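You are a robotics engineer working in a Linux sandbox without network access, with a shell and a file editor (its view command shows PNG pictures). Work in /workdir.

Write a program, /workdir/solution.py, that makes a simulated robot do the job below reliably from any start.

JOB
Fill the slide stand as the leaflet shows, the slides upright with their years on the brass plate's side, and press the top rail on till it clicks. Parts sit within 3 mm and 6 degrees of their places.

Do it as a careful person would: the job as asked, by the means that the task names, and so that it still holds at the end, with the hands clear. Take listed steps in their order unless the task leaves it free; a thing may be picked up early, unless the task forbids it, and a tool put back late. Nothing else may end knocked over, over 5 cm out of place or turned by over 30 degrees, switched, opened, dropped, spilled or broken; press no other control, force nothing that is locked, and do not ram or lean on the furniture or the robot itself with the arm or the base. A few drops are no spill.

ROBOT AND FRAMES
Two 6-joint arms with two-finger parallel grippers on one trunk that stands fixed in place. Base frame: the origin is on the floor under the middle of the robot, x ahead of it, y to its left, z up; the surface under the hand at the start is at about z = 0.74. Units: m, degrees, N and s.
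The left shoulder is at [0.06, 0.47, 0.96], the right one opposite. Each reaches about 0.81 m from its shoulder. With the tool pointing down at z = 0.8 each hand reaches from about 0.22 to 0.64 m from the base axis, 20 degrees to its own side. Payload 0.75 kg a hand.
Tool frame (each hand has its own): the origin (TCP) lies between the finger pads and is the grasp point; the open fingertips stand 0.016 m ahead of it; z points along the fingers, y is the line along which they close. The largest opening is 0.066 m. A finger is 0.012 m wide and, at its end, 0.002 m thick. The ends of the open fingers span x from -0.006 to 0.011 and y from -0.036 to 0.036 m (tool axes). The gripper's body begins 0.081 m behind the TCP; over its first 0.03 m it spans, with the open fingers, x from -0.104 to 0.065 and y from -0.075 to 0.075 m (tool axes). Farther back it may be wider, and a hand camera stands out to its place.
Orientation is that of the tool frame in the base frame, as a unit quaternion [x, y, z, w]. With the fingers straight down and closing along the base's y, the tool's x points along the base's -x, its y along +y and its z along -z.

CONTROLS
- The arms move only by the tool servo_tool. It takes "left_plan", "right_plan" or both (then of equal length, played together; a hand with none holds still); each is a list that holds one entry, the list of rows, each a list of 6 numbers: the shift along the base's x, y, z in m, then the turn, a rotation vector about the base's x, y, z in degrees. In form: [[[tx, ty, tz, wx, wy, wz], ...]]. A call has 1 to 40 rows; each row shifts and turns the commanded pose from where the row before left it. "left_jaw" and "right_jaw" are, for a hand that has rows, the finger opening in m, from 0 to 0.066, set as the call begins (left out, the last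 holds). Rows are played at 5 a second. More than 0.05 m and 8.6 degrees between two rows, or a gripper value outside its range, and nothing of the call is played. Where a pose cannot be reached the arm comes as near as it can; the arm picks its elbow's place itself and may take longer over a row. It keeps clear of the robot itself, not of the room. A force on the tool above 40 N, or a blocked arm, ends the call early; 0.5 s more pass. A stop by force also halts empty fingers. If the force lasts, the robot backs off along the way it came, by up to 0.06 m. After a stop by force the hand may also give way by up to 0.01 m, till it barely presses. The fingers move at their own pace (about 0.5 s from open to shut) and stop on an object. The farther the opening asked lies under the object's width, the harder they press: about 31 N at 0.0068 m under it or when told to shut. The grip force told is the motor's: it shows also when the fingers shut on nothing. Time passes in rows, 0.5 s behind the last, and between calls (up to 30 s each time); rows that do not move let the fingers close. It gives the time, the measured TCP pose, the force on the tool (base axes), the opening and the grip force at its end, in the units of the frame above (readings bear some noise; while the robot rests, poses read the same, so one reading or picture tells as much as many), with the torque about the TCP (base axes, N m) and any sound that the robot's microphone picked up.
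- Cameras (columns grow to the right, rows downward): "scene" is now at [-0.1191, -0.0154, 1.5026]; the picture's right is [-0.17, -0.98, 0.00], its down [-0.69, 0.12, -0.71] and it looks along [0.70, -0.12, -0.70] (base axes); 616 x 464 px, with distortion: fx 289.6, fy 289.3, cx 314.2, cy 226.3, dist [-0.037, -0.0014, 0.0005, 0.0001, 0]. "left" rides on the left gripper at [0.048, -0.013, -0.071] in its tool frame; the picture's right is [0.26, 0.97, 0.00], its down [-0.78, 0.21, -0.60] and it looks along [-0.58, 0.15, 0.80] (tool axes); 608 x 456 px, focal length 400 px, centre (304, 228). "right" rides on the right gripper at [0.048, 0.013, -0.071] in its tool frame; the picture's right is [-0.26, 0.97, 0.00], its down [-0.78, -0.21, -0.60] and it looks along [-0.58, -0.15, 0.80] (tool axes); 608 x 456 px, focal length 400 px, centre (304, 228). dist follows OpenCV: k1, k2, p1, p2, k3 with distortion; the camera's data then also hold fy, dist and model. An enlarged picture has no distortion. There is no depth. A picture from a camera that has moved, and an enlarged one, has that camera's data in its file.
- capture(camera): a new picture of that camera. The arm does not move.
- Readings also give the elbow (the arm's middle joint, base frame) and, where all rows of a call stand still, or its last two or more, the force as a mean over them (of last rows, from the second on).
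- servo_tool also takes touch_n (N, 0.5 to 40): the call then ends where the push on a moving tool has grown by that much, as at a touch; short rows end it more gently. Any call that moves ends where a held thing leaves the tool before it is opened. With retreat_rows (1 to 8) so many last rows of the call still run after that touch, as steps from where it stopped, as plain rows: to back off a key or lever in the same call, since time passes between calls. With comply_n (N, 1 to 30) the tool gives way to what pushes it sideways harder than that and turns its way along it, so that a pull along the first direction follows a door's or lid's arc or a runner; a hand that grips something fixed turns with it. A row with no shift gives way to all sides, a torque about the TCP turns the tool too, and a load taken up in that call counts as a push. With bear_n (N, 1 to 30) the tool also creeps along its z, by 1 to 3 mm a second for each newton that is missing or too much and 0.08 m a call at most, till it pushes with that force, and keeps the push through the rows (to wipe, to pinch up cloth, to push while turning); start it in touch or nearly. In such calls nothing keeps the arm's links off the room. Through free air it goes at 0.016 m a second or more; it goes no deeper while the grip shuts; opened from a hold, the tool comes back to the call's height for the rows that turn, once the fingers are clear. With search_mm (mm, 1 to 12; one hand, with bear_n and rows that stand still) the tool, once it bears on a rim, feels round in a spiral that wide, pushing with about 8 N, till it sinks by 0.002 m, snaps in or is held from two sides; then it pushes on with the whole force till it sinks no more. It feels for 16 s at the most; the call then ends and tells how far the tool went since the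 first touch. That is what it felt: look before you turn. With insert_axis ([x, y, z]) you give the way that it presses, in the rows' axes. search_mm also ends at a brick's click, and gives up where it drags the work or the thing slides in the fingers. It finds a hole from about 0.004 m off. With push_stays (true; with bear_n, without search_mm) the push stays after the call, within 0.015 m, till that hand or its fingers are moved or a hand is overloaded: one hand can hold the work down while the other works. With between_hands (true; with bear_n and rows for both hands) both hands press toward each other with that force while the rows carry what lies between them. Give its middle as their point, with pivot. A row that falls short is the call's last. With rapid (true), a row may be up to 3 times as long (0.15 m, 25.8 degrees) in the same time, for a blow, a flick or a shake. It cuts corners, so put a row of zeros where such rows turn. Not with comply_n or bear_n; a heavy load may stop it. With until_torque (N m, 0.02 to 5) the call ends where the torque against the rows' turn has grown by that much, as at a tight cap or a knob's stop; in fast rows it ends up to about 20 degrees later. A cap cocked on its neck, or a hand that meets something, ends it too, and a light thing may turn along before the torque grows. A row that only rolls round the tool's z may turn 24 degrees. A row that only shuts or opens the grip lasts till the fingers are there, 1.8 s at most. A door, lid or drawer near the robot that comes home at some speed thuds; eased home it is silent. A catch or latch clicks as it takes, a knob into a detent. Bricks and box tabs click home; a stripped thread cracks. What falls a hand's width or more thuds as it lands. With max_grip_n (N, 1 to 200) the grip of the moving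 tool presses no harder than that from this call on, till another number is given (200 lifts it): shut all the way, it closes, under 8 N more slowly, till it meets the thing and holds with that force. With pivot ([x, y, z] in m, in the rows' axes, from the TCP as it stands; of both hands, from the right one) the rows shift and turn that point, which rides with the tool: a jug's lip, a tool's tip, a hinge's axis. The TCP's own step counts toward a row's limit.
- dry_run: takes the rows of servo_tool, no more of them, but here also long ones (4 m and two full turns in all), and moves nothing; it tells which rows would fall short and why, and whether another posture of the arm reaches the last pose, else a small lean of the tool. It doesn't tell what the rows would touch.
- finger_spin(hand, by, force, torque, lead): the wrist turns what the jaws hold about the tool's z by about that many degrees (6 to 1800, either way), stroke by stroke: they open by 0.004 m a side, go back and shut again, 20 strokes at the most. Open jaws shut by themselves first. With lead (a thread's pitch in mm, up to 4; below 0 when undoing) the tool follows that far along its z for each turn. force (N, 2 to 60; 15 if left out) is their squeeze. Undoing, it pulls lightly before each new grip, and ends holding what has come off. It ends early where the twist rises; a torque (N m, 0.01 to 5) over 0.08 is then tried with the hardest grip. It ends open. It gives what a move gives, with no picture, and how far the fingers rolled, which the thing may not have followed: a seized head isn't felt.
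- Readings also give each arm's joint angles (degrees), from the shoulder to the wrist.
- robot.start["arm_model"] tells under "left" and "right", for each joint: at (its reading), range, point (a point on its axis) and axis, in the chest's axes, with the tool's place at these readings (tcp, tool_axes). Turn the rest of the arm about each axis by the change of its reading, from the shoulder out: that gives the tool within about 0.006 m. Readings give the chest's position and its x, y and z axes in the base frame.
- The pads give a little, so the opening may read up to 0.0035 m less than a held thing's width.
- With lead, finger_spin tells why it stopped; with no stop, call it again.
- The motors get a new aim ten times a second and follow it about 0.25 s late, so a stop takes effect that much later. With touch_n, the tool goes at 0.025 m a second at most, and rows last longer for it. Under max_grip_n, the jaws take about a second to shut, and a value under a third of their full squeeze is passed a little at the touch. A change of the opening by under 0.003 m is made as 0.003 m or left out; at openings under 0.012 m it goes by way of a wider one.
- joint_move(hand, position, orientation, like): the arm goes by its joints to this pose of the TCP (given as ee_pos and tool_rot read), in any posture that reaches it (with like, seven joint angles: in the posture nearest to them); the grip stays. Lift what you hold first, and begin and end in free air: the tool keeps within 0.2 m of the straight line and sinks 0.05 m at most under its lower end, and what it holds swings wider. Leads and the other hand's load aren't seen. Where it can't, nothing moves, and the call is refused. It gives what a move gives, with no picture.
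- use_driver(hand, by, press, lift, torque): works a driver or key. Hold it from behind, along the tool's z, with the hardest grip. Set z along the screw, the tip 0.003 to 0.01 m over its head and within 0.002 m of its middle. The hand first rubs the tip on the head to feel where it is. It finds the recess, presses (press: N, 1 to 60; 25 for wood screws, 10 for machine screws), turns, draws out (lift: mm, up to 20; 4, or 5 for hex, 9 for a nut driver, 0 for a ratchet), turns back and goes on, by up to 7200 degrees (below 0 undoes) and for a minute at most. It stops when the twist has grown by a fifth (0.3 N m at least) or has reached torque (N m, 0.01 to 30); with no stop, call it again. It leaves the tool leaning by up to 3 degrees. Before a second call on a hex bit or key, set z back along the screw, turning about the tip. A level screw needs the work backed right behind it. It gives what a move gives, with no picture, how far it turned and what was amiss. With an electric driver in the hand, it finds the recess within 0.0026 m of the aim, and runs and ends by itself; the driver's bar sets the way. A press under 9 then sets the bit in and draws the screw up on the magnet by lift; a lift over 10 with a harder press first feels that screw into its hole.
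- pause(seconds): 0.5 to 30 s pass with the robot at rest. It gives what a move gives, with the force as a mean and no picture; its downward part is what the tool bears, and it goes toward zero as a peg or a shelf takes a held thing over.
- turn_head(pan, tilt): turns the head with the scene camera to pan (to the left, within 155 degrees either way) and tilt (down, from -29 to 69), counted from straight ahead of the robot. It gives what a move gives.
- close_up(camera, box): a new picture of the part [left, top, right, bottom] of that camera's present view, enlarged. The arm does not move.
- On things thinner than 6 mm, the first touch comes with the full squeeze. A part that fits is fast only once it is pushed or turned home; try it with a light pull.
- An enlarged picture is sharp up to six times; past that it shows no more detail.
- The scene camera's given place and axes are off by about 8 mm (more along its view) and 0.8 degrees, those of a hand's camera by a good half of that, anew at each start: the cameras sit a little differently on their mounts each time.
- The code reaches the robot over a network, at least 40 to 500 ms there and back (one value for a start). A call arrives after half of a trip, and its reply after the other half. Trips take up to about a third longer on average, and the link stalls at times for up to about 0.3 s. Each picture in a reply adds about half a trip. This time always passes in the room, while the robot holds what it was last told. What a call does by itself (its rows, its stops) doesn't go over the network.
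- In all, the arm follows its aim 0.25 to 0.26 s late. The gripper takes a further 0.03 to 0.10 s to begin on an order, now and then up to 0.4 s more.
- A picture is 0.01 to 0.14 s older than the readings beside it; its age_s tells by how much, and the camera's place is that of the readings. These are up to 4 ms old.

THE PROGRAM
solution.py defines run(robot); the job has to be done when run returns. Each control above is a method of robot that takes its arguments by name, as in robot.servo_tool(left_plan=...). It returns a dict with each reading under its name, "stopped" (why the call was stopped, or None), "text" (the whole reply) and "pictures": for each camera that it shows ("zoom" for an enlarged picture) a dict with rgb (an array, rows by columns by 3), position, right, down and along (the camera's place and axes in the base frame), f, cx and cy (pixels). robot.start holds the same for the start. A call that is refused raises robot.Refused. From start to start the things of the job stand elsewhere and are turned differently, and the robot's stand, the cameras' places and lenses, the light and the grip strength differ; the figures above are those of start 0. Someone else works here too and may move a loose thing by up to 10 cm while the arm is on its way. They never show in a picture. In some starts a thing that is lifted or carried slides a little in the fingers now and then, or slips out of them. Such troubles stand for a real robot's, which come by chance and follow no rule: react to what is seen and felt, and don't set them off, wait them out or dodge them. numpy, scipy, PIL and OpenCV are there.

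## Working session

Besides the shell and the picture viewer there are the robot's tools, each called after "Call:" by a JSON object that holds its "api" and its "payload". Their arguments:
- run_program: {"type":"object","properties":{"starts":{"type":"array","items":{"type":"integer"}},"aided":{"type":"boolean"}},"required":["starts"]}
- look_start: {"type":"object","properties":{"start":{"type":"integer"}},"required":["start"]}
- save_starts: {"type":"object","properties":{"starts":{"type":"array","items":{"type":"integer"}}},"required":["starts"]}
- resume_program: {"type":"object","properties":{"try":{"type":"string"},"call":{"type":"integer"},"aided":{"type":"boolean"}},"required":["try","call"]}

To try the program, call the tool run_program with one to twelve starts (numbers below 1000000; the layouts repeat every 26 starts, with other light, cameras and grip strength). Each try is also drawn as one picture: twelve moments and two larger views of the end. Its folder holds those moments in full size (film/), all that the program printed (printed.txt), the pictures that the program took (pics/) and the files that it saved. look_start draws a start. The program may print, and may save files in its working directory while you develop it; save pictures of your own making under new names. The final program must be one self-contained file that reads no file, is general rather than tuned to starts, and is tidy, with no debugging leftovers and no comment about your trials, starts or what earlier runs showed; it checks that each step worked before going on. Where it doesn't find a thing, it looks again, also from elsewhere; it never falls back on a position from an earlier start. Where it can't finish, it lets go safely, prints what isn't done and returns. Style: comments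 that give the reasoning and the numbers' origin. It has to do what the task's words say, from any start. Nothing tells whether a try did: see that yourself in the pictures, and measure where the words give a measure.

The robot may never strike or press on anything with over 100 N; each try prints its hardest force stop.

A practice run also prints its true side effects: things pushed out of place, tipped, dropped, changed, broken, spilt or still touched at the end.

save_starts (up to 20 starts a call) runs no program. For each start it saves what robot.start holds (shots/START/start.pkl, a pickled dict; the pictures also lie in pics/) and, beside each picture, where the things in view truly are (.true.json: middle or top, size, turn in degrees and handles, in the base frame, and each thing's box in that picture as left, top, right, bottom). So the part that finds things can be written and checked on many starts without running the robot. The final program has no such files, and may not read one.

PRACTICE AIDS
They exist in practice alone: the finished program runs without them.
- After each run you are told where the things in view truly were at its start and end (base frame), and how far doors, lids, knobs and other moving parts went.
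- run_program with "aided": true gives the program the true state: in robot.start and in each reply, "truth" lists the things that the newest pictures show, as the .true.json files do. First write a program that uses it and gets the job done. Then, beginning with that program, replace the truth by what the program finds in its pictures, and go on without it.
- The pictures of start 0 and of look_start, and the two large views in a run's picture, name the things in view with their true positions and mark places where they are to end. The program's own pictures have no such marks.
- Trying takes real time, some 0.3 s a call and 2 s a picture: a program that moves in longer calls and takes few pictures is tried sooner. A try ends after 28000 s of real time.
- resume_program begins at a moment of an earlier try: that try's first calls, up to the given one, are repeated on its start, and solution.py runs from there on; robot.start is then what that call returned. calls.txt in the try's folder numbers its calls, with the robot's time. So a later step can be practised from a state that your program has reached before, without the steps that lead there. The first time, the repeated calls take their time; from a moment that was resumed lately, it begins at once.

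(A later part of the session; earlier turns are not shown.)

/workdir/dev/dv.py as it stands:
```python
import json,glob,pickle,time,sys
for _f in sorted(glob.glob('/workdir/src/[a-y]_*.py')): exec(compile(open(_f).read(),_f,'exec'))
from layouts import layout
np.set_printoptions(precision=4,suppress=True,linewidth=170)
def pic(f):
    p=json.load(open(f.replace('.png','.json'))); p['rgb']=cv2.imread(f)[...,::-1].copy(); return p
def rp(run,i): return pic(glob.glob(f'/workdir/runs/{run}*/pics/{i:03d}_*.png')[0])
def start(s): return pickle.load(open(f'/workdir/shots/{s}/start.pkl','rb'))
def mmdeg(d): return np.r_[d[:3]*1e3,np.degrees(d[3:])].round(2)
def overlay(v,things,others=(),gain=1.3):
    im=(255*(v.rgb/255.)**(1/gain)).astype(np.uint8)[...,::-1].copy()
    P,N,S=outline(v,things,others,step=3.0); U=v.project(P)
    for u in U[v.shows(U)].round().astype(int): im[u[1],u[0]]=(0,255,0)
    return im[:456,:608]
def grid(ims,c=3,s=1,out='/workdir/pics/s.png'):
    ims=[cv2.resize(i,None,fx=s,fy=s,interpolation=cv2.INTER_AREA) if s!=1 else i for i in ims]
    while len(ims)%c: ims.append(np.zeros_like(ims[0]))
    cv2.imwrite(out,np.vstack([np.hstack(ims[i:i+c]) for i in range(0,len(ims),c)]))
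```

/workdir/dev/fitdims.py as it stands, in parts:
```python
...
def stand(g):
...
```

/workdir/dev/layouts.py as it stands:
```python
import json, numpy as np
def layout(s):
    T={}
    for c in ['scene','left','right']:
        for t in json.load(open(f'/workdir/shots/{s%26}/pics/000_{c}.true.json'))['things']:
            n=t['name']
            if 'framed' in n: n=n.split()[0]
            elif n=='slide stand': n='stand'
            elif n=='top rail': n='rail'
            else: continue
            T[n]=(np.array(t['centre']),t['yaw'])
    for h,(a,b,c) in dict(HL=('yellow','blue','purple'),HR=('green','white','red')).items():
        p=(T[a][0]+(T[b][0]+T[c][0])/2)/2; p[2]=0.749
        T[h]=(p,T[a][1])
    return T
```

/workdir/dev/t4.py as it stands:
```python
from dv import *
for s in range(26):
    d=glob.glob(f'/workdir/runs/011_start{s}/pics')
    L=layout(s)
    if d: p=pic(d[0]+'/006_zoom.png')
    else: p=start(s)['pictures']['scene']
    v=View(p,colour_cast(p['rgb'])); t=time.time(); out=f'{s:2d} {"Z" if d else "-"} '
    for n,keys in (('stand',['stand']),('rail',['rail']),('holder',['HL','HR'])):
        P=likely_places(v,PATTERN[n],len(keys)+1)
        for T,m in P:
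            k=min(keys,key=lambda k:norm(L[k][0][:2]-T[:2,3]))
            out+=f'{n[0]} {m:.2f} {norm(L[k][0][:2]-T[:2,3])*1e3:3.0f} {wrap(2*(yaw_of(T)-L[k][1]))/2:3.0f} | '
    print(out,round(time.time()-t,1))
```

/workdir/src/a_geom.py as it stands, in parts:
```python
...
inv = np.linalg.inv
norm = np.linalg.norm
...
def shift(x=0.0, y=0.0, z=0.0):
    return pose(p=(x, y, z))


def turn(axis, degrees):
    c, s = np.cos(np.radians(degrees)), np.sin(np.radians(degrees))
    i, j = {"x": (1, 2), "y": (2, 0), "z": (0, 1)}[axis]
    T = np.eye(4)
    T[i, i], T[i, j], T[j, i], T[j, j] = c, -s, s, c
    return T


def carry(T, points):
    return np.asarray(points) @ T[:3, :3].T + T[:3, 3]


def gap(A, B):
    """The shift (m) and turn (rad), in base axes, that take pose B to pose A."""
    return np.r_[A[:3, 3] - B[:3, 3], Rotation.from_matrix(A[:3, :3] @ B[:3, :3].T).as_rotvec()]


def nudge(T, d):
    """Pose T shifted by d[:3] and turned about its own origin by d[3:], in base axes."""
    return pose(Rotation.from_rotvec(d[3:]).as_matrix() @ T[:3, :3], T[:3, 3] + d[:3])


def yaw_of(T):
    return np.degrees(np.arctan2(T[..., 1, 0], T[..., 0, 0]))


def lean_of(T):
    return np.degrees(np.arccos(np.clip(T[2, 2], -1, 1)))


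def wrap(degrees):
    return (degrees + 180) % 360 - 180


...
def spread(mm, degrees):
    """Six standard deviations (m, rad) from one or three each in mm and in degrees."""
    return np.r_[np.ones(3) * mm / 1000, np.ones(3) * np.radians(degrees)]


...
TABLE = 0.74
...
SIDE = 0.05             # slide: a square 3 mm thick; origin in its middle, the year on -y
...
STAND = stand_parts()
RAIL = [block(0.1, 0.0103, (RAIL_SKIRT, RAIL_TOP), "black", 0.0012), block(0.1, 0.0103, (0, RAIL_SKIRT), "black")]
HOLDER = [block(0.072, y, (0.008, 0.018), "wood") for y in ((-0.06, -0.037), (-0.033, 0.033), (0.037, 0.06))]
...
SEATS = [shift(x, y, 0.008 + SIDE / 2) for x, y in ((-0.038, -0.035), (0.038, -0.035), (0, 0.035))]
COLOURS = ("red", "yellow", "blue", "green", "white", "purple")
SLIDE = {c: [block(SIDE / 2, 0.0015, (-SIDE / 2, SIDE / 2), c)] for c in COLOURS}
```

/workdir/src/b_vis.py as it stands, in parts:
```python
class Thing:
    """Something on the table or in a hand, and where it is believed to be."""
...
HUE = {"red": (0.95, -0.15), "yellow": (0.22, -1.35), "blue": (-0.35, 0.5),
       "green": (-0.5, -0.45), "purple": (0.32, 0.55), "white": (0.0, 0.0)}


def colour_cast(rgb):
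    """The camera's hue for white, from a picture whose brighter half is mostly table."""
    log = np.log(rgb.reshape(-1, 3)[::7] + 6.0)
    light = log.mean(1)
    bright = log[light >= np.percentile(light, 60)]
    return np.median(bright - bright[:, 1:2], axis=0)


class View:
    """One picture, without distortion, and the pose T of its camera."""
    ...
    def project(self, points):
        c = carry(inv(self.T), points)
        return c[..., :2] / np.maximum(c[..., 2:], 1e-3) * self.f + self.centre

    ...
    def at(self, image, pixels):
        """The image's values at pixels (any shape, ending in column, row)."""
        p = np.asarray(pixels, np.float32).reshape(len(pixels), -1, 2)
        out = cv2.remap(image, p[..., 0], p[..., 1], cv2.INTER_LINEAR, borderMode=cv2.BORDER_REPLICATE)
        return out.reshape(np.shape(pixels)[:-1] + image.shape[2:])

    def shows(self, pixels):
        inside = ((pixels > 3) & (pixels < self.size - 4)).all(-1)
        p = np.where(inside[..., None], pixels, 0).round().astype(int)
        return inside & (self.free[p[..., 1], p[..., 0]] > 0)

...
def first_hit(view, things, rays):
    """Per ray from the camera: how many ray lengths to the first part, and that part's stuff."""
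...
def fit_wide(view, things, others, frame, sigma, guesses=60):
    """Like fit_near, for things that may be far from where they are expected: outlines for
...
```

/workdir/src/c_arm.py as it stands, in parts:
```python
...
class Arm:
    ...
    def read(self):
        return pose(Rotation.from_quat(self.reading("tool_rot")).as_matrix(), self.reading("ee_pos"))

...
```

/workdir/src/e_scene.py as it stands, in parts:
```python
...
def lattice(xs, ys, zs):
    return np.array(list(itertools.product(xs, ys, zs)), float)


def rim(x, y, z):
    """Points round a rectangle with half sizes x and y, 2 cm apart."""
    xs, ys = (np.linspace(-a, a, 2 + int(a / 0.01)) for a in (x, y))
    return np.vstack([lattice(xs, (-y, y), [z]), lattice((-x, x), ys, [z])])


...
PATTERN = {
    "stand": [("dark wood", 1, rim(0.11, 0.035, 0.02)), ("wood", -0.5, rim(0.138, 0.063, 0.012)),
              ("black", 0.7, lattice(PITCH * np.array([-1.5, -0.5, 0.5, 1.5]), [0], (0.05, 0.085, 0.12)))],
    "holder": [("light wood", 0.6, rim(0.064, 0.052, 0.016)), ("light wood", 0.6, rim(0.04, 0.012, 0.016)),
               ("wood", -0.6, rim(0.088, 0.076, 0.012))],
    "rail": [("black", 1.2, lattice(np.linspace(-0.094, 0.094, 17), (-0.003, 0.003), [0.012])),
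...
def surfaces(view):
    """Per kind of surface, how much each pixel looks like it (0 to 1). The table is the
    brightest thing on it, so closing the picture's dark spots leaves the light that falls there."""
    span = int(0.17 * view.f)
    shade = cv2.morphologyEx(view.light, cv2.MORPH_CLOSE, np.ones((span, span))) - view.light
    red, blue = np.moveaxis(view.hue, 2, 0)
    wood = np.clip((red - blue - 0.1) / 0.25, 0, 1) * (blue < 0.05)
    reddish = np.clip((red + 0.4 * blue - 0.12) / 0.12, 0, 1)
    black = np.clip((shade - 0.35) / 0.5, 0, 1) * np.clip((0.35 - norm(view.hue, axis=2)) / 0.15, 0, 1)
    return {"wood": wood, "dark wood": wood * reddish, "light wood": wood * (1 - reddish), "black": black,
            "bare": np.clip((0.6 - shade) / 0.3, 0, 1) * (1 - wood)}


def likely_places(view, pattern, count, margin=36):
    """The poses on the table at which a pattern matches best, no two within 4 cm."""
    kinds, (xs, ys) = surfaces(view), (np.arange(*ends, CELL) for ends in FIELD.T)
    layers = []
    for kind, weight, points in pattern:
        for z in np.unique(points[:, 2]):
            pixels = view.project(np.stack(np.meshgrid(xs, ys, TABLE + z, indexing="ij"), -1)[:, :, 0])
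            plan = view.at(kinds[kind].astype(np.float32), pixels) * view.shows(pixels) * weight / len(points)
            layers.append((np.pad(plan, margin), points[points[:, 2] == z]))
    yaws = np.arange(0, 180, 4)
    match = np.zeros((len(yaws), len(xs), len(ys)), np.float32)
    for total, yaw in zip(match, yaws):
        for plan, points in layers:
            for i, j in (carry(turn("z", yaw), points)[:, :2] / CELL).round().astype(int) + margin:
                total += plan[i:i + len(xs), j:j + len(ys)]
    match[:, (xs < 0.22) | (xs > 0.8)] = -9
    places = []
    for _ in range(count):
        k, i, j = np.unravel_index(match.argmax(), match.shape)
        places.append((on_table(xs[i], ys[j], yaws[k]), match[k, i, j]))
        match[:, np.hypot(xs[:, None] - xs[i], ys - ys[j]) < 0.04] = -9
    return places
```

```bash
cd /workdir/dev; sed -i 's/margin=36/margin=40/' ../src/e_scene.py; python3 t4.py
```

```text
 0 Z s 1.51  16   0 | s 1.10  70   0 | r 1.80  25  -1 | r 1.59  34  -1 | h 1.16  17   3 | h 0.93  23 -89 | h 0.84  26  -5 |  0.4
 1 Z s 1.55   6   0 | s 1.13  51   0 | r 1.80   8   1 | r 1.55  48  -3 | h 1.06  18   2 | h 0.91  15 -90 | h 0.84  59  -6 |  0.4
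 2 Z s 1.58  16  -2 | s 1.09  53  -2 | r 1.78  24   0 | r 1.47  44   0 | h 1.18  21  -2 | h 0.94  20   2 | h 0.82  32   2 |  0.4
 3 Z s 1.36  16   3 | s 0.97  67   3 | r 1.80  18  -3 | r 1.54  25  -3 | h 0.91  25 -85 | h 0.90  16 -90 | h 0.74  24 -77 |  0.4
 4 - s 1.46  10  -3 | s 0.99 113  85 | r 1.74  10  -2 | r 1.57 508  78 | h 0.91  22  82 | h 0.72  22 -78 | h 0.72  66 -18 |  0.5
 5 Z s 1.58  17   2 | s 1.09  52  -2 | r 1.79  19   1 | r 1.51  40   1 | h 0.91  22  82 | h 0.89  17  88 | h 0.72  56  78 |  0.6
 6 - s 1.33   8   0 | s 1.10  61   0 | r 1.80  11   0 | r 1.58 692 -44 | h 1.04  12  -1 | h 0.83  14  86 | h 0.79  56  -5 |  0.6
 7 Z s 1.60  16   3 | s 1.05  51  -1 | r 1.79  20   2 | r 1.53  49   2 | h 1.07   7  -1 | h 1.04  17   0 | h 0.82  35  -4 |  0.6
 8 - s 1.40  11   1 | s 1.02  70   1 | r 1.80  14   3 | r 1.60 624 -85 | h 0.90  18  84 | h 0.86  10   0 | h 0.74  51 -12 |  0.6
 9 Z s 1.59  26  -1 | s 1.04  65  -1 | r 1.79  22  -2 | r 1.54  42  -2 | h 0.93  19  88 | h 0.92  23   6 | h 0.74  71   2 |  0.6
10 - s 1.47  19   1 | s 1.04  79  -3 | r 1.62  25  -1 | r 1.55 374  71 | h 0.91  34 -83 | h 0.87  29  82 | h 0.71  79  17 |  0.6
11 - s 1.48  17   1 | s 0.97  55   9 | r 1.78   8   3 | r 1.56  33   3 | h 1.03  16   0 | h 0.94  14  -3 | h 0.80  56  -4 |  0.6
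12 Z s 1.47  11  -1 | s 1.01  56  -1 | r 1.80  14   1 | r 1.50  40   1 | h 1.06  10   0 | h 0.99  18  -5 | h 0.79  39  -8 |  0.6
13 - s 1.45  14  -1 | s 1.05  71  -1 | r 1.80  11  -1 | r 1.57 546  55 | h 0.92  19   2 | h 0.87  10  81 | h 0.72  45 -15 |  0.6
14 Z s 1.60   7   2 | s 1.14  58   2 | r 1.80  10   2 | r 1.55  30   2 | h 0.99   6 -88 | h 0.93   8 -89 | h 0.78  36  72 |  0.6
15 - s 1.39   1   0 | s 1.01  58   0 | r 1.76   8  -1 | r 1.68 253  71 | h 1.09   8   0 | h 0.80  51  -4 | h 0.78  41 -12 |  0.6
16 - s 1.60  26  -1 | s 1.07  63   3 | r 1.71  25   7 | r 1.66  80   7 | h 0.94  33  -1 | h 0.92  24  -4 | h 0.77  76 -13 |  0.4
17 Z s 1.62  23   1 | s 1.13  33  -3 | r 1.80  20   1 | r 1.56  52   1 | h 1.15  27  -2 | h 0.90  23  89 | h 0.85  58  -6 |  0.3
18 - s 1.53   8   3 | s 1.06  69   3 | r 1.79   5   1 | r 1.55 377 -87 | h 0.90  10 -88 | h 0.79   2 -90 | h 0.72  49   0 |  0.3
19 - s 1.52   9  -1 | s 1.05  60  -1 | r 1.80   9   0 | r 1.58 313  72 | h 0.88   1   1 | h 0.87  22 -87 | h 0.73 502  49 |  0.3
20 - s 1.54  19  -2 | s 1.18  71   2 | r 1.80  15  -2 | r 1.55  55  -2 | h 0.85  19 -90 | h 0.82  12 -83 | h 0.73  39 -83 |  0.5
21 Z s 1.37  32  -1 | s 1.10  41  -1 | r 1.76  40   2 | r 1.49 574  74 | h 0.95  37  87 | h 0.89  29  85 | h 0.75  12  23 |  0.5
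22 - s 1.50  25   1 | s 1.09  69   1 | r 1.77  16   1 | r 1.52  40   1 | h 0.91  26 -83 | h 0.89  27 -90 | h 0.73  52 -79 |  0.5
23 Z s 1.56  16  -2 | s 1.09  67   2 | r 1.75  22  -1 | r 1.50  21  -1 | h 1.16  23  -2 | h 1.04  16  -1 | h 0.87  55  -2 |  0.5
24 - s 1.49  12   1 | s 1.04  46  -3 | r 1.80  16  -1 | r 1.58 605 -85 | h 0.87   5  84 | h 0.75  49 -12 | h 0.74  46 -76 |  0.5
25 - s 1.32  18  -1 | s 1.02  69  -1 | r 1.80  13   1 | r 1.59 268 -31 | h 1.02  23   2 | h 0.85  15 -89 | h 0.81  60  -6 |  0.5
```

```bash
cd /workdir; python3 - <<'EOF'
import re
s=open('src/e_scene.py').read()
s=s.replace('''    "holder": [("light wood", 0.6, rim(0.064, 0.052, 0.016)), ("light wood", 0.6, rim(0.04, 0.012, 0.016)),
               ("wood", -0.6, rim(0.088, 0.076, 0.012))],''','''    "holder": [("bright", 1, rim(0.066, 0.054, 0.014)), ("light wood", 0.7, rim(0.04, 0.012, 0.016)),
               ("wood", -0.8, rim(0.086, 0.074, 0.012))],''')
s=s.replace('''    return {"wood": wood, "dark wood": wood * reddish, "light wood": wood * (1 - reddish), "black": black,
''','''    vivid = np.clip((norm(view.hue, axis=2) - 0.15) / 0.15, 0, 1)
    return {"wood": wood, "dark wood": wood * reddish, "light wood": wood * (1 - reddish), "black": black,
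            "bright": vivid * (1 - 0.6 * wood * reddish),
''')
s=s.replace("no two within 4 cm","no two within 11 cm").replace("ys - ys[j]) < 0.04]","ys - ys[j]) < 0.11]")
open('src/e_scene.py','w').write(s)
EOF
cd dev; python3 t4.py
```

```text
 0 Z s 1.51  16   0 | s 0.74 130  -4 | r 1.80  25  -1 | r 1.49 175 -77 | h 1.52  16  -1 | h 1.21  22 -85 | h 0.49 371  79 |  0.5
 1 Z s 1.55   6   0 | s 0.82 110   4 | r 1.80   8   1 | r 1.36 189 -35 | h 1.47  14  -6 | h 1.26  13 -90 | h 0.54 311 -70 |  0.5
 2 Z s 1.58  16  -2 | s 0.76 121  -2 | r 1.78  24   0 | r 1.37 588  80 | h 1.64  21   2 | h 1.32  21   2 | h 0.86 381 -78 |  0.5
 3 Z s 1.36  16   3 | s 0.71 126   3 | r 1.80  18  -3 | r 1.43 392  29 | h 1.23  10   2 | h 1.22  16 -89 | h 0.72 442 -86 |  0.5
 4 - s 1.46  10  -3 | s 0.94 123  73 | r 1.74  10  -2 | r 1.57 508  78 | h 1.17  25  82 | h 1.04  14  -2 | h 0.45  97  82 |  0.5
 5 Z s 1.58  17   2 | s 0.74 105  -2 | r 1.79  19   1 | r 1.17 382  73 | h 1.28  17   0 | h 1.22  24 -86 | h 0.52 268  12 |  0.5
 6 - s 1.33   8   0 | s 0.94 119   8 | r 1.80  11   0 | r 1.58 692 -44 | h 1.43  13  -1 | h 1.13  15 -90 | h 0.83 415 -54 |  0.4
 7 Z s 1.60  16   3 | s 0.81 132 -57 | r 1.79  20   2 | r 1.39 369  74 | h 1.56  11  -1 | h 1.46  17   0 | h 0.73 392  59 |  0.5
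 8 - s 1.40  11   1 | s 0.86 134  77 | r 1.80  14   3 | r 1.60 624 -85 | h 1.22  10   0 | h 1.16  13  88 | h 0.44 287 -80 |  0.5
 9 Z s 1.59  26  -1 | s 0.75 120  -1 | r 1.79  22  -2 | r 1.48 476 -86 | h 1.34  20   2 | h 1.26  15 -88 | h 0.61 355   8 |  0.5
10 - s 1.47  19   1 | s 0.73 135   1 | r 1.62  25  -1 | r 1.55 374  71 | h 1.23  24  -2 | h 1.21  38  89 | h 0.45  87  89 |  0.5
11 - s 1.48  17   1 | s 0.92 123  61 | r 1.78   8   3 | r 1.46 629  59 | h 1.43  16   0 | h 1.31  23   5 | h 0.84 384  61 |  0.5
12 Z s 1.47  11  -1 | s 0.72 112  -1 | r 1.80  14   1 | r 1.37 628 -75 | h 1.48  10  -4 | h 1.40  16   3 | h 0.41 396  71 |  0.5
13 - s 1.45  14  -1 | s 0.90 102  11 | r 1.80  11  -1 | r 1.57 546  55 | h 1.27  21   2 | h 1.15   2  85 | h 0.57 389 -66 |  0.5
14 Z s 1.60   7   2 | s 0.85 116 -50 | r 1.80  10   2 | r 1.47 803 -90 | h 1.24   8  84 | h 1.22  14   3 | h 0.73 490  76 |  0.5
15 - s 1.39   1   0 | s 0.76 116   0 | r 1.76   8  -1 | r 1.68 253  71 | h 1.45   6  -4 | h 1.03   3   1 | h 0.41 113 -12 |  0.5
16 - s 1.60  26  -1 | s 0.86 121   7 | r 1.71  25   7 | r 1.59 136   7 | h 1.35  24  -4 | h 1.22  29   3 | h 0.47 138 -57 |  0.5
17 Z s 1.62  23   1 | s 0.82  93  -7 | r 1.80  20   1 | r 1.44 776   1 | h 1.57  19   2 | h 1.27  23   1 | h 0.91 390 -90 |  0.5
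18 - s 1.53   8   3 | s 0.84 130   3 | r 1.79   5   1 | r 1.55 377 -87 | h 1.27  14   0 | h 0.96   4 -86 | h 0.81 487 -78 |  0.5
19 - s 1.52   9  -1 | s 0.90 141  59 | r 1.80   9   0 | r 1.58 313  72 | h 1.32   1   1 | h 1.13  20 -83 | h 0.83 502  41 |  0.5
20 - s 1.54  19  -2 | s 0.84 132   2 | r 1.80  15  -2 | r 1.54 298 -70 | h 1.13  12  89 | h 1.10  18 -90 | h 0.48 260   5 |  0.5
21 Z s 1.37  32  -1 | s 0.93  87   3 | r 1.76  40   2 | r 1.49 574  74 | h 1.22  27  85 | h 1.21  46 -69 | h 0.48  66  75 |  0.5
22 - s 1.50  25   1 | s 0.90 128  -3 | r 1.77  16   1 | r 1.50 612 -83 | h 1.13  33  86 | h 1.11  34  89 | h 0.44  79  89 |  0.5
23 Z s 1.56  16  -2 | s 0.73 107   2 | r 1.75  22  -1 | r 1.32 429  11 | h 1.64  19   2 | h 1.50  12  -1 | h 0.53 299 -21 |  0.5
24 - s 1.49  12   1 | s 0.88 126  65 | r 1.80  16  -1 | r 1.58 605 -85 | h 1.21   7  88 | h 0.94  20  83 | h 0.78 476 -85 |  0.5
25 - s 1.32  18  -1 | s 0.75 124  -1 | r 1.80  13   1 | r 1.59 268 -31 | h 1.30  19  -2 | h 1.13  17  -1 | h 0.43 125  -2 |  0.5
```

```bash
cd /workdir; cat >> src/e_scene.py <<'EOF'


def fit_on_table(view, things, yaws):
    """The best fit of things, the first of which carries the others, turned by one of the yaws."""
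    frame, fits = things[0].T, []
    for yaw in yaws:
        turned = [Thing(t.name, t.parts, frame @ turn("z", yaw) @ inv(frame) @ t.T) for t in things]
        fits.append(fit_wide(view, turned, [], frame, spread([12, 12, 14], [0.9, 0.9, 7]), 24))
    return max(fits, key=lambda fit: fit.score)


def levelling(eye, poses):
    """The head camera's pose is off by about 8 mm and 0.8 degrees. Things that it sees at these
    poses lie on the table: this motion (a turn about the camera, and a lift) puts them there."""
    points = np.vstack([carry(T, lattice((-0.08, 0.08), (-0.04, 0.04), [0])) for T in poses])
    a, b, _ = np.linalg.lstsq(np.c_[points[:, :2], np.ones(len(points))], points[:, 2], rcond=None)[0]
    motion = shift(*eye) @ nudge(np.eye(4), np.array([0, 0, 0, -b, a, 0])) @ shift(*-eye)
    return shift(z=TABLE - carry(motion, points)[:, 2].mean()) @ motion


def sample(view, image, thing, points, others=()):
    """The image's values at those of a thing's points that nothing hides."""
    points = carry(thing.T, points)
    rays, pixels = points - view.T[:3, 3], view.project(points)
    shown = view.shows(pixels) & (first_hit(view, [thing, *others], rays)[0] > 1 - 0.002 / norm(rays, axis=1))
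    return view.at(image, pixels)[shown]


def frame_points(side):
    """Points on a slide's frame: its top edge, and a 6 mm band round the face on that side."""
    along = np.linspace(-0.022, 0.022, 9)
    return np.vstack([lattice(along, [0], [SIDE / 2]), lattice((-0.022, 0.022), [0.0015 * side], along),
                      lattice(along, [0.0015 * side], (-0.022, 0.023))])


def colour_match(view, T, colour, others):
    """The share of the visible frame of a slide at T that has this colour (nan if it is hidden)."""
    side = np.sign(carry(inv(T), view.T[:3, 3])[1])
    hues = sample(view, view.hue, Thing(colour, SLIDE[colour], T), frame_points(side), others)
    nearest = np.argmin([norm(hues - np.float32(h), axis=1) for h in (HUE[colour], *HUE.values(), *WOOD_HUES)], axis=0)
    return np.mean(nearest == 0) if len(hues) > 5 else np.nan


def plate_side(view, stand, others):
    """+1 if the brass plate is on the stand's -y side as it should be, -1 if it is on the other,
    0 if this view cannot tell. The plate is 80 mm long and less red than the wood beside it."""
    eye = carry(inv(stand.T), view.T[:3, 3])
    side = np.sign(eye[1])
    face = lattice(np.linspace(-0.033, 0.033, 23), [0.0448 * side], (0.008, 0.011, 0.014))
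    beside = np.vstack([face * [0.7, 1, 1] + [x, 0, 0] for x in (-0.075, 0.075)])
    brass, wood = (sample(view, view.hue[..., 0], stand, points, others) for points in (face, beside))
    pixels_high = 0.012 * view.f * (abs(eye[1]) - 0.0448) / norm(eye) ** 2
    if pixels_high < 5 or min(len(brass), len(wood)) < 30:
        return 0
    contrast = np.median(wood) - np.median(brass)
    trace("plate", side, float(pixels_high), float(contrast))
    return -side if contrast > 0.16 else side if contrast < 0.07 else 0
EOF
python3 - <<'EOF'
s=open('/workdir/src/b_vis.py').read()
s=s.replace('''"white": (0.0, 0.0)}
''','''"white": (0.0, 0.0)}
WOOD_HUES = ((0.22, -0.36), (0.5, -0.42))       # the holders and the stand's base
''')
open('/workdir/src/b_vis.py','w').write(s)
EOF
cd dev; cat > t5.py <<'EOF'
from dv import *
def trace(*a): print('   ',*[np.round(x,2) if not isinstance(x,str) else x for x in a])
import dv; dv.trace=trace
ims=[]
for s in (0,1,2,3,5,7,9,12,14,17,21,23):
    d=glob.glob(f'/workdir/runs/011_start{s}/pics')[0]
    L=layout(s); p=pic(d+'/006_zoom.png'); cast=colour_cast(p['rgb'])
    v=View(p,cast); t=time.time(); res={}
    for n,keys,parts in (('stand',['stand'],STAND),('rail',['rail'],RAIL),('holder',['HL','HR'],HOLDER)):
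        for T,m in likely_places(v,PATTERN[n],len(keys)):
            k=min(keys,key=lambda k:norm(L[k][0][:2]-T[:2,3]))
            z=View(pic(d+f'/{7+["stand","rail","HL","HR"].index(k):03d}_zoom.png'),cast)
            f=fit_on_table(z,[Thing(n,parts,T)],(0,90) if n=='holder' else (0,))
            res[k]=(f,z,f.motion@f.things[0].T,parts)
    M=levelling(v.T[:3,3],[r[2] for r in res.values()])
    print(s,'level',mmdeg(gap(M@v.T,v.T)),round(time.time()-t,1))
    for k,(f,z,T,parts) in res.items():
        T=M@T; z.T=M@z.T
        print(f'    {k:5s} {f.share:.2f}/{f.points}',((T[:3,3]-[*L[k][0][:2],TABLE])*1e3).round(1),round(wrap(2*(yaw_of(T)-L[k][1]))/2,1),round(lean_of(T),1),end=' ')
        th=Thing(k,parts,T)
        if k=='stand':
            th.T=T@turn('z',180*(abs(wrap(yaw_of(T)-L[k][1]))>90)); print('plate',plate_side(z,th,[]))
        elif k[0]=='H':
            for spin in (0,180):
                th.T=T@turn('z',spin)
                m=np.array([[colour_match(z,th.T@S,c,[th]) for c in COLOURS] for S in SEATS])
                print([(COLOURS[r.argmax()][0],round(float(r.max()),2)) for r in m],end=' ')
            print()
        else: print()
EOF
python3 t5.py
```

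```text
0 level [  0.    -0.   -12.69  -0.06  -0.8   -0.  ] 2.7
    stand 0.93/522 [-6.7 12.4  0.1] 0.4 0.3     plate -1.0 7.58 0.13
plate 0
    rail  0.98/196 [-7.9 12.4  0.4] -0.2 0.1 
    HL    0.79/221 [-7.  13.8 -0.3] 0.3 0.3 [('y', 0.18), ('w', 0.36), ('w', 0.32)] [('b', 0.71), ('p', 0.94), ('y', 0.68)] 
    HR    0.81/287 [-6.4 11.9 -0.2] -0.3 0.5 [('w', 1.0), ('r', 1.0), ('g', 1.0)] [('w', 0.59), ('w', 0.59), ('w', 0.31)] 
1 level [ 0.    0.   -1.81 -0.05  0.03 -0.  ] 2.0
    stand 0.96/526 [10.9  1.5 -1.4] -0.4 0.4     plate 1.0 9.51 0.0
plate 1.0
    rail  0.98/195 [9.4 3.9 0. ] -0.7 0.7 
    HL    0.85/246 [10.6  3.1  0.7] -0.4 0.4 [('w', 0.53), ('w', 0.69), ('b', 0.25)] [('b', 1.0), ('p', 0.97), ('y', 1.0)] 
    HR    0.77/245 [4.8 0.8 0.7] -0.4 0.5 [('w', 1.0), ('r', 1.0), ('g', 1.0)] [('w', 0.62), ('w', 0.59), ('w', 0.38)] 
2 level [ 0.    0.    8.26  0.22 -0.74 -0.  ] 2.4
    stand 0.94/510 [ 6.8  5.  -0.3] 0.4 0.1     plate -1.0 9.82 0.13
plate 0
    rail  0.98/224 [ 7.1  4.7 -0. ] 1.0 1.1 
    HL    0.89/218 [ 6.7  5.5 -0. ] 0.3 0.1 [('y', 0.27), ('w', 0.5), ('w', 0.27)] [('b', 0.81), ('p', 0.94), ('y', 1.0)] 
    HR    0.88/234 [6.4 4.  0.3] -0.4 0.5 [('w', 0.56), ('w', 0.56), ('w', 0.35)] [('w', 0.94), ('r', 0.94), ('g', 1.0)] 
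3 level [ 0.    0.    5.81  0.72 -0.21 -0.  ] 2.3
    stand 0.94/484 [ 1.8 -2.8  0.1] 0.4 0.1     plate 1.0 8.7 0.01
plate 1.0
    rail  1.00/199 [ 1.2 -1.5 -0.2] 0.5 0.3 
    HR    0.91/278 [ 2.6 -1.6  0. ] 0.1 0.3 [('w', 0.59), ('w', 0.59), ('w', 0.34)] [('w', 1.0), ('r', 1.0), ('g', 1.0)] 
    HL    0.79/233 [ 0.9 -0.1  0. ] 0.6 0.1 [('w', 0.62), ('w', 0.62), ('b', 0.22)] [('b', 1.0), ('p', 1.0), ('y', 1.0)] 
5 level [ 0.   -0.   10.67 -0.25 -0.4   0.  ] 2.0
    stand 0.93/519 [ 6.5  2.9 -1. ] 0.5 0.1     plate 1.0 10.98 0.01
plate 1.0
    rail  1.00/206 [3.1 2.2 0.1] 0.1 0.5 
    HR    0.77/274 [6.2 1.8 0.4] -0.1 0.3 [('w', 0.59), ('w', 0.59), ('w', 0.34)] [('w', 1.0), ('r', 1.0), ('g', 1.0)] 
    HL    0.78/236 [3.  3.3 0.5] 0.1 0.2 [('w', 0.62), ('w', 0.62), ('b', 0.25)] [('b', 1.0), ('p', 1.0), ('y', 1.0)] 
7 level [  0.    -0.   -10.9    0.2   -1.08  -0.  ] 2.4
    stand 0.85/590 [0.5 0.3 1.2] 0.5 0.3     plate -1.0 14.88 0.2
plate 1.0
    rail  1.00/213 [-1.7 -0.2  0.9] 1.0 0.5 
    HR    0.85/223 [ 2.5 -1.2 -0.8] 0.1 0.2 [('w', 0.53), ('w', 0.26), ('w', 0.35)] [('w', 1.0), ('r', 0.97), ('g', 0.97)] 
    HL    0.84/231 [ 0.2  2.  -1.2] 0.5 0.3 [('w', 0.5), ('w', 0.69), ('b', 0.28)] [('b', 1.0), ('p', 1.0), ('y', 1.0)] 
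9 level [ 0.   -0.   12.07 -0.29 -0.46 -0.  ] 2.1
    stand 0.94/643 [1.  0.3 0.5] 0.5 0.0     plate 1.0 15.42 -0.01
plate 1.0
    rail  1.00/212 [0.6 0.7 0.4] -0.2 0.4 
    HR    0.87/235 [ 2.  -0.4 -0.5] 0.4 0.5 [('w', 0.55), ('w', 0.5), ('w', 0.38)] [('w', 0.97), ('r', 0.94), ('g', 0.94)] 
    HL    0.75/240 [ 1.4  0.9 -0.4] 0.3 0.4 [('w', 0.59), ('w', 0.59), ('b', 0.24)] [('b', 0.97), ('p', 0.94), ('y', 1.0)] 
12 level [ 0.    0.   15.1   0.03 -0.16  0.  ] 2.8
    stand 0.78/523 [ 9.4  1.5 -0.1] 0.7 0.2     plate 1.0 11.29 0.01
plate 1.0
    rail  0.98/224 [10.   3.1  0.8] 0.6 0.3 
    HL    0.83/226 [ 9.6  3.6 -0.3] 0.4 0.1 [('w', 0.5), ('w', 0.66), ('w', 0.28)] [('b', 0.97), ('p', 1.0), ('y', 1.0)] 
    HR    0.82/239 [12.   2.3 -0.4] 0.4 0.1 [('w', 0.62), ('w', 0.56), ('w', 0.31)] [('w', 1.0), ('r', 1.0), ('g', 1.0)] 
14 level [ 0.    0.    2.51  0.19 -0.08  0.  ] 2.6
    stand 0.93/522 [13.6 -3.4 -1.5] 0.3 0.5     plate 1.0 10.71 -0.0
plate 1.0
    rail  1.00/200 [10.6 -4.2 -0.4] 0.7 0.2 
    HL    0.86/276 [ 7.3 -2.6  0.8] 0.8 0.3 [('w', 0.56), ('w', 0.56), ('b', 0.24)] [('b', 0.94), ('p', 0.94), ('y', 0.94)] 
    HR    0.89/236 [11.8 -3.7  1. ] 0.5 0.2 [('w', 0.59), ('w', 0.59), ('w', 0.38)] [('w', 1.0), ('r', 1.0), ('g', 1.0)] 
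17 level [ 0.    0.   -0.33  0.22 -0.06 -0.  ] 2.5
    stand 0.89/600 [ -7.3 -18.8  -0.1] -0.9 0.1     plate -1.0 15.83 0.19
plate 1.0
    rail  1.00/178 [ -8.2 -16.3  -0.4] -1.0 0.3 
    HL    0.87/233 [ -5.1 -16.    0.2] -0.2 0.3 [('w', 0.26), ('w', 0.44), ('w', 0.32)] [('b', 0.94), ('p', 0.94), ('y', 0.94)] 
    HR    0.88/250 [-10.1 -18.7   0.3] -0.4 0.4 [('w', 0.59), ('w', 0.59), ('w', 0.31)] [('w', 1.0), ('r', 1.0), ('g', 1.0)] 
21 level [ 0.   -0.   11.21  1.12 -1.28  0.  ] 2.8
    stand 0.71/347 [8.3 0.6 2.7] 0.4 0.8 plate 0
    rail  0.92/225 [10.4  2.1  1.4] -0.2 1.6 
    HR    0.83/227 [10.3  0.5 -1.3] 0.2 0.8 [('w', 1.0), ('r', 1.0), ('g', 1.0)] [('w', 0.59), ('w', 0.59), ('w', 0.34)] 
    HL    0.23/99 [-47.8 -41.   -2.8] 13.8 1.7 [('p', 0.71), ('w', 0.32), ('w', 0.93)] [('w', 1.0), ('w', 0.69), ('b', 0.24)] 
23 level [ 0.    0.   14.15  0.7   0.79  0.  ] 2.6
    stand 0.89/516 [-10.4  -4.6  -0.6] -1.1 0.8     plate -1.0 11.85 0.18
plate 1.0
    rail  0.97/219 [-17.   -8.    0.5] 0.1 1.0 
    HL    0.92/220 [-8.4 -3.7  0.2] -0.7 0.8 [('y', 0.26), ('w', 0.42), ('w', 0.29)] [('b', 0.97), ('p', 0.94), ('y', 0.97)] 
    HR    0.81/248 [-14.7  -7.1  -0.1] -0.9 0.7 [('w', 0.62), ('w', 0.31), ('w', 0.31)] [('w', 1.0), ('r', 1.0), ('g', 1.0)] 
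```

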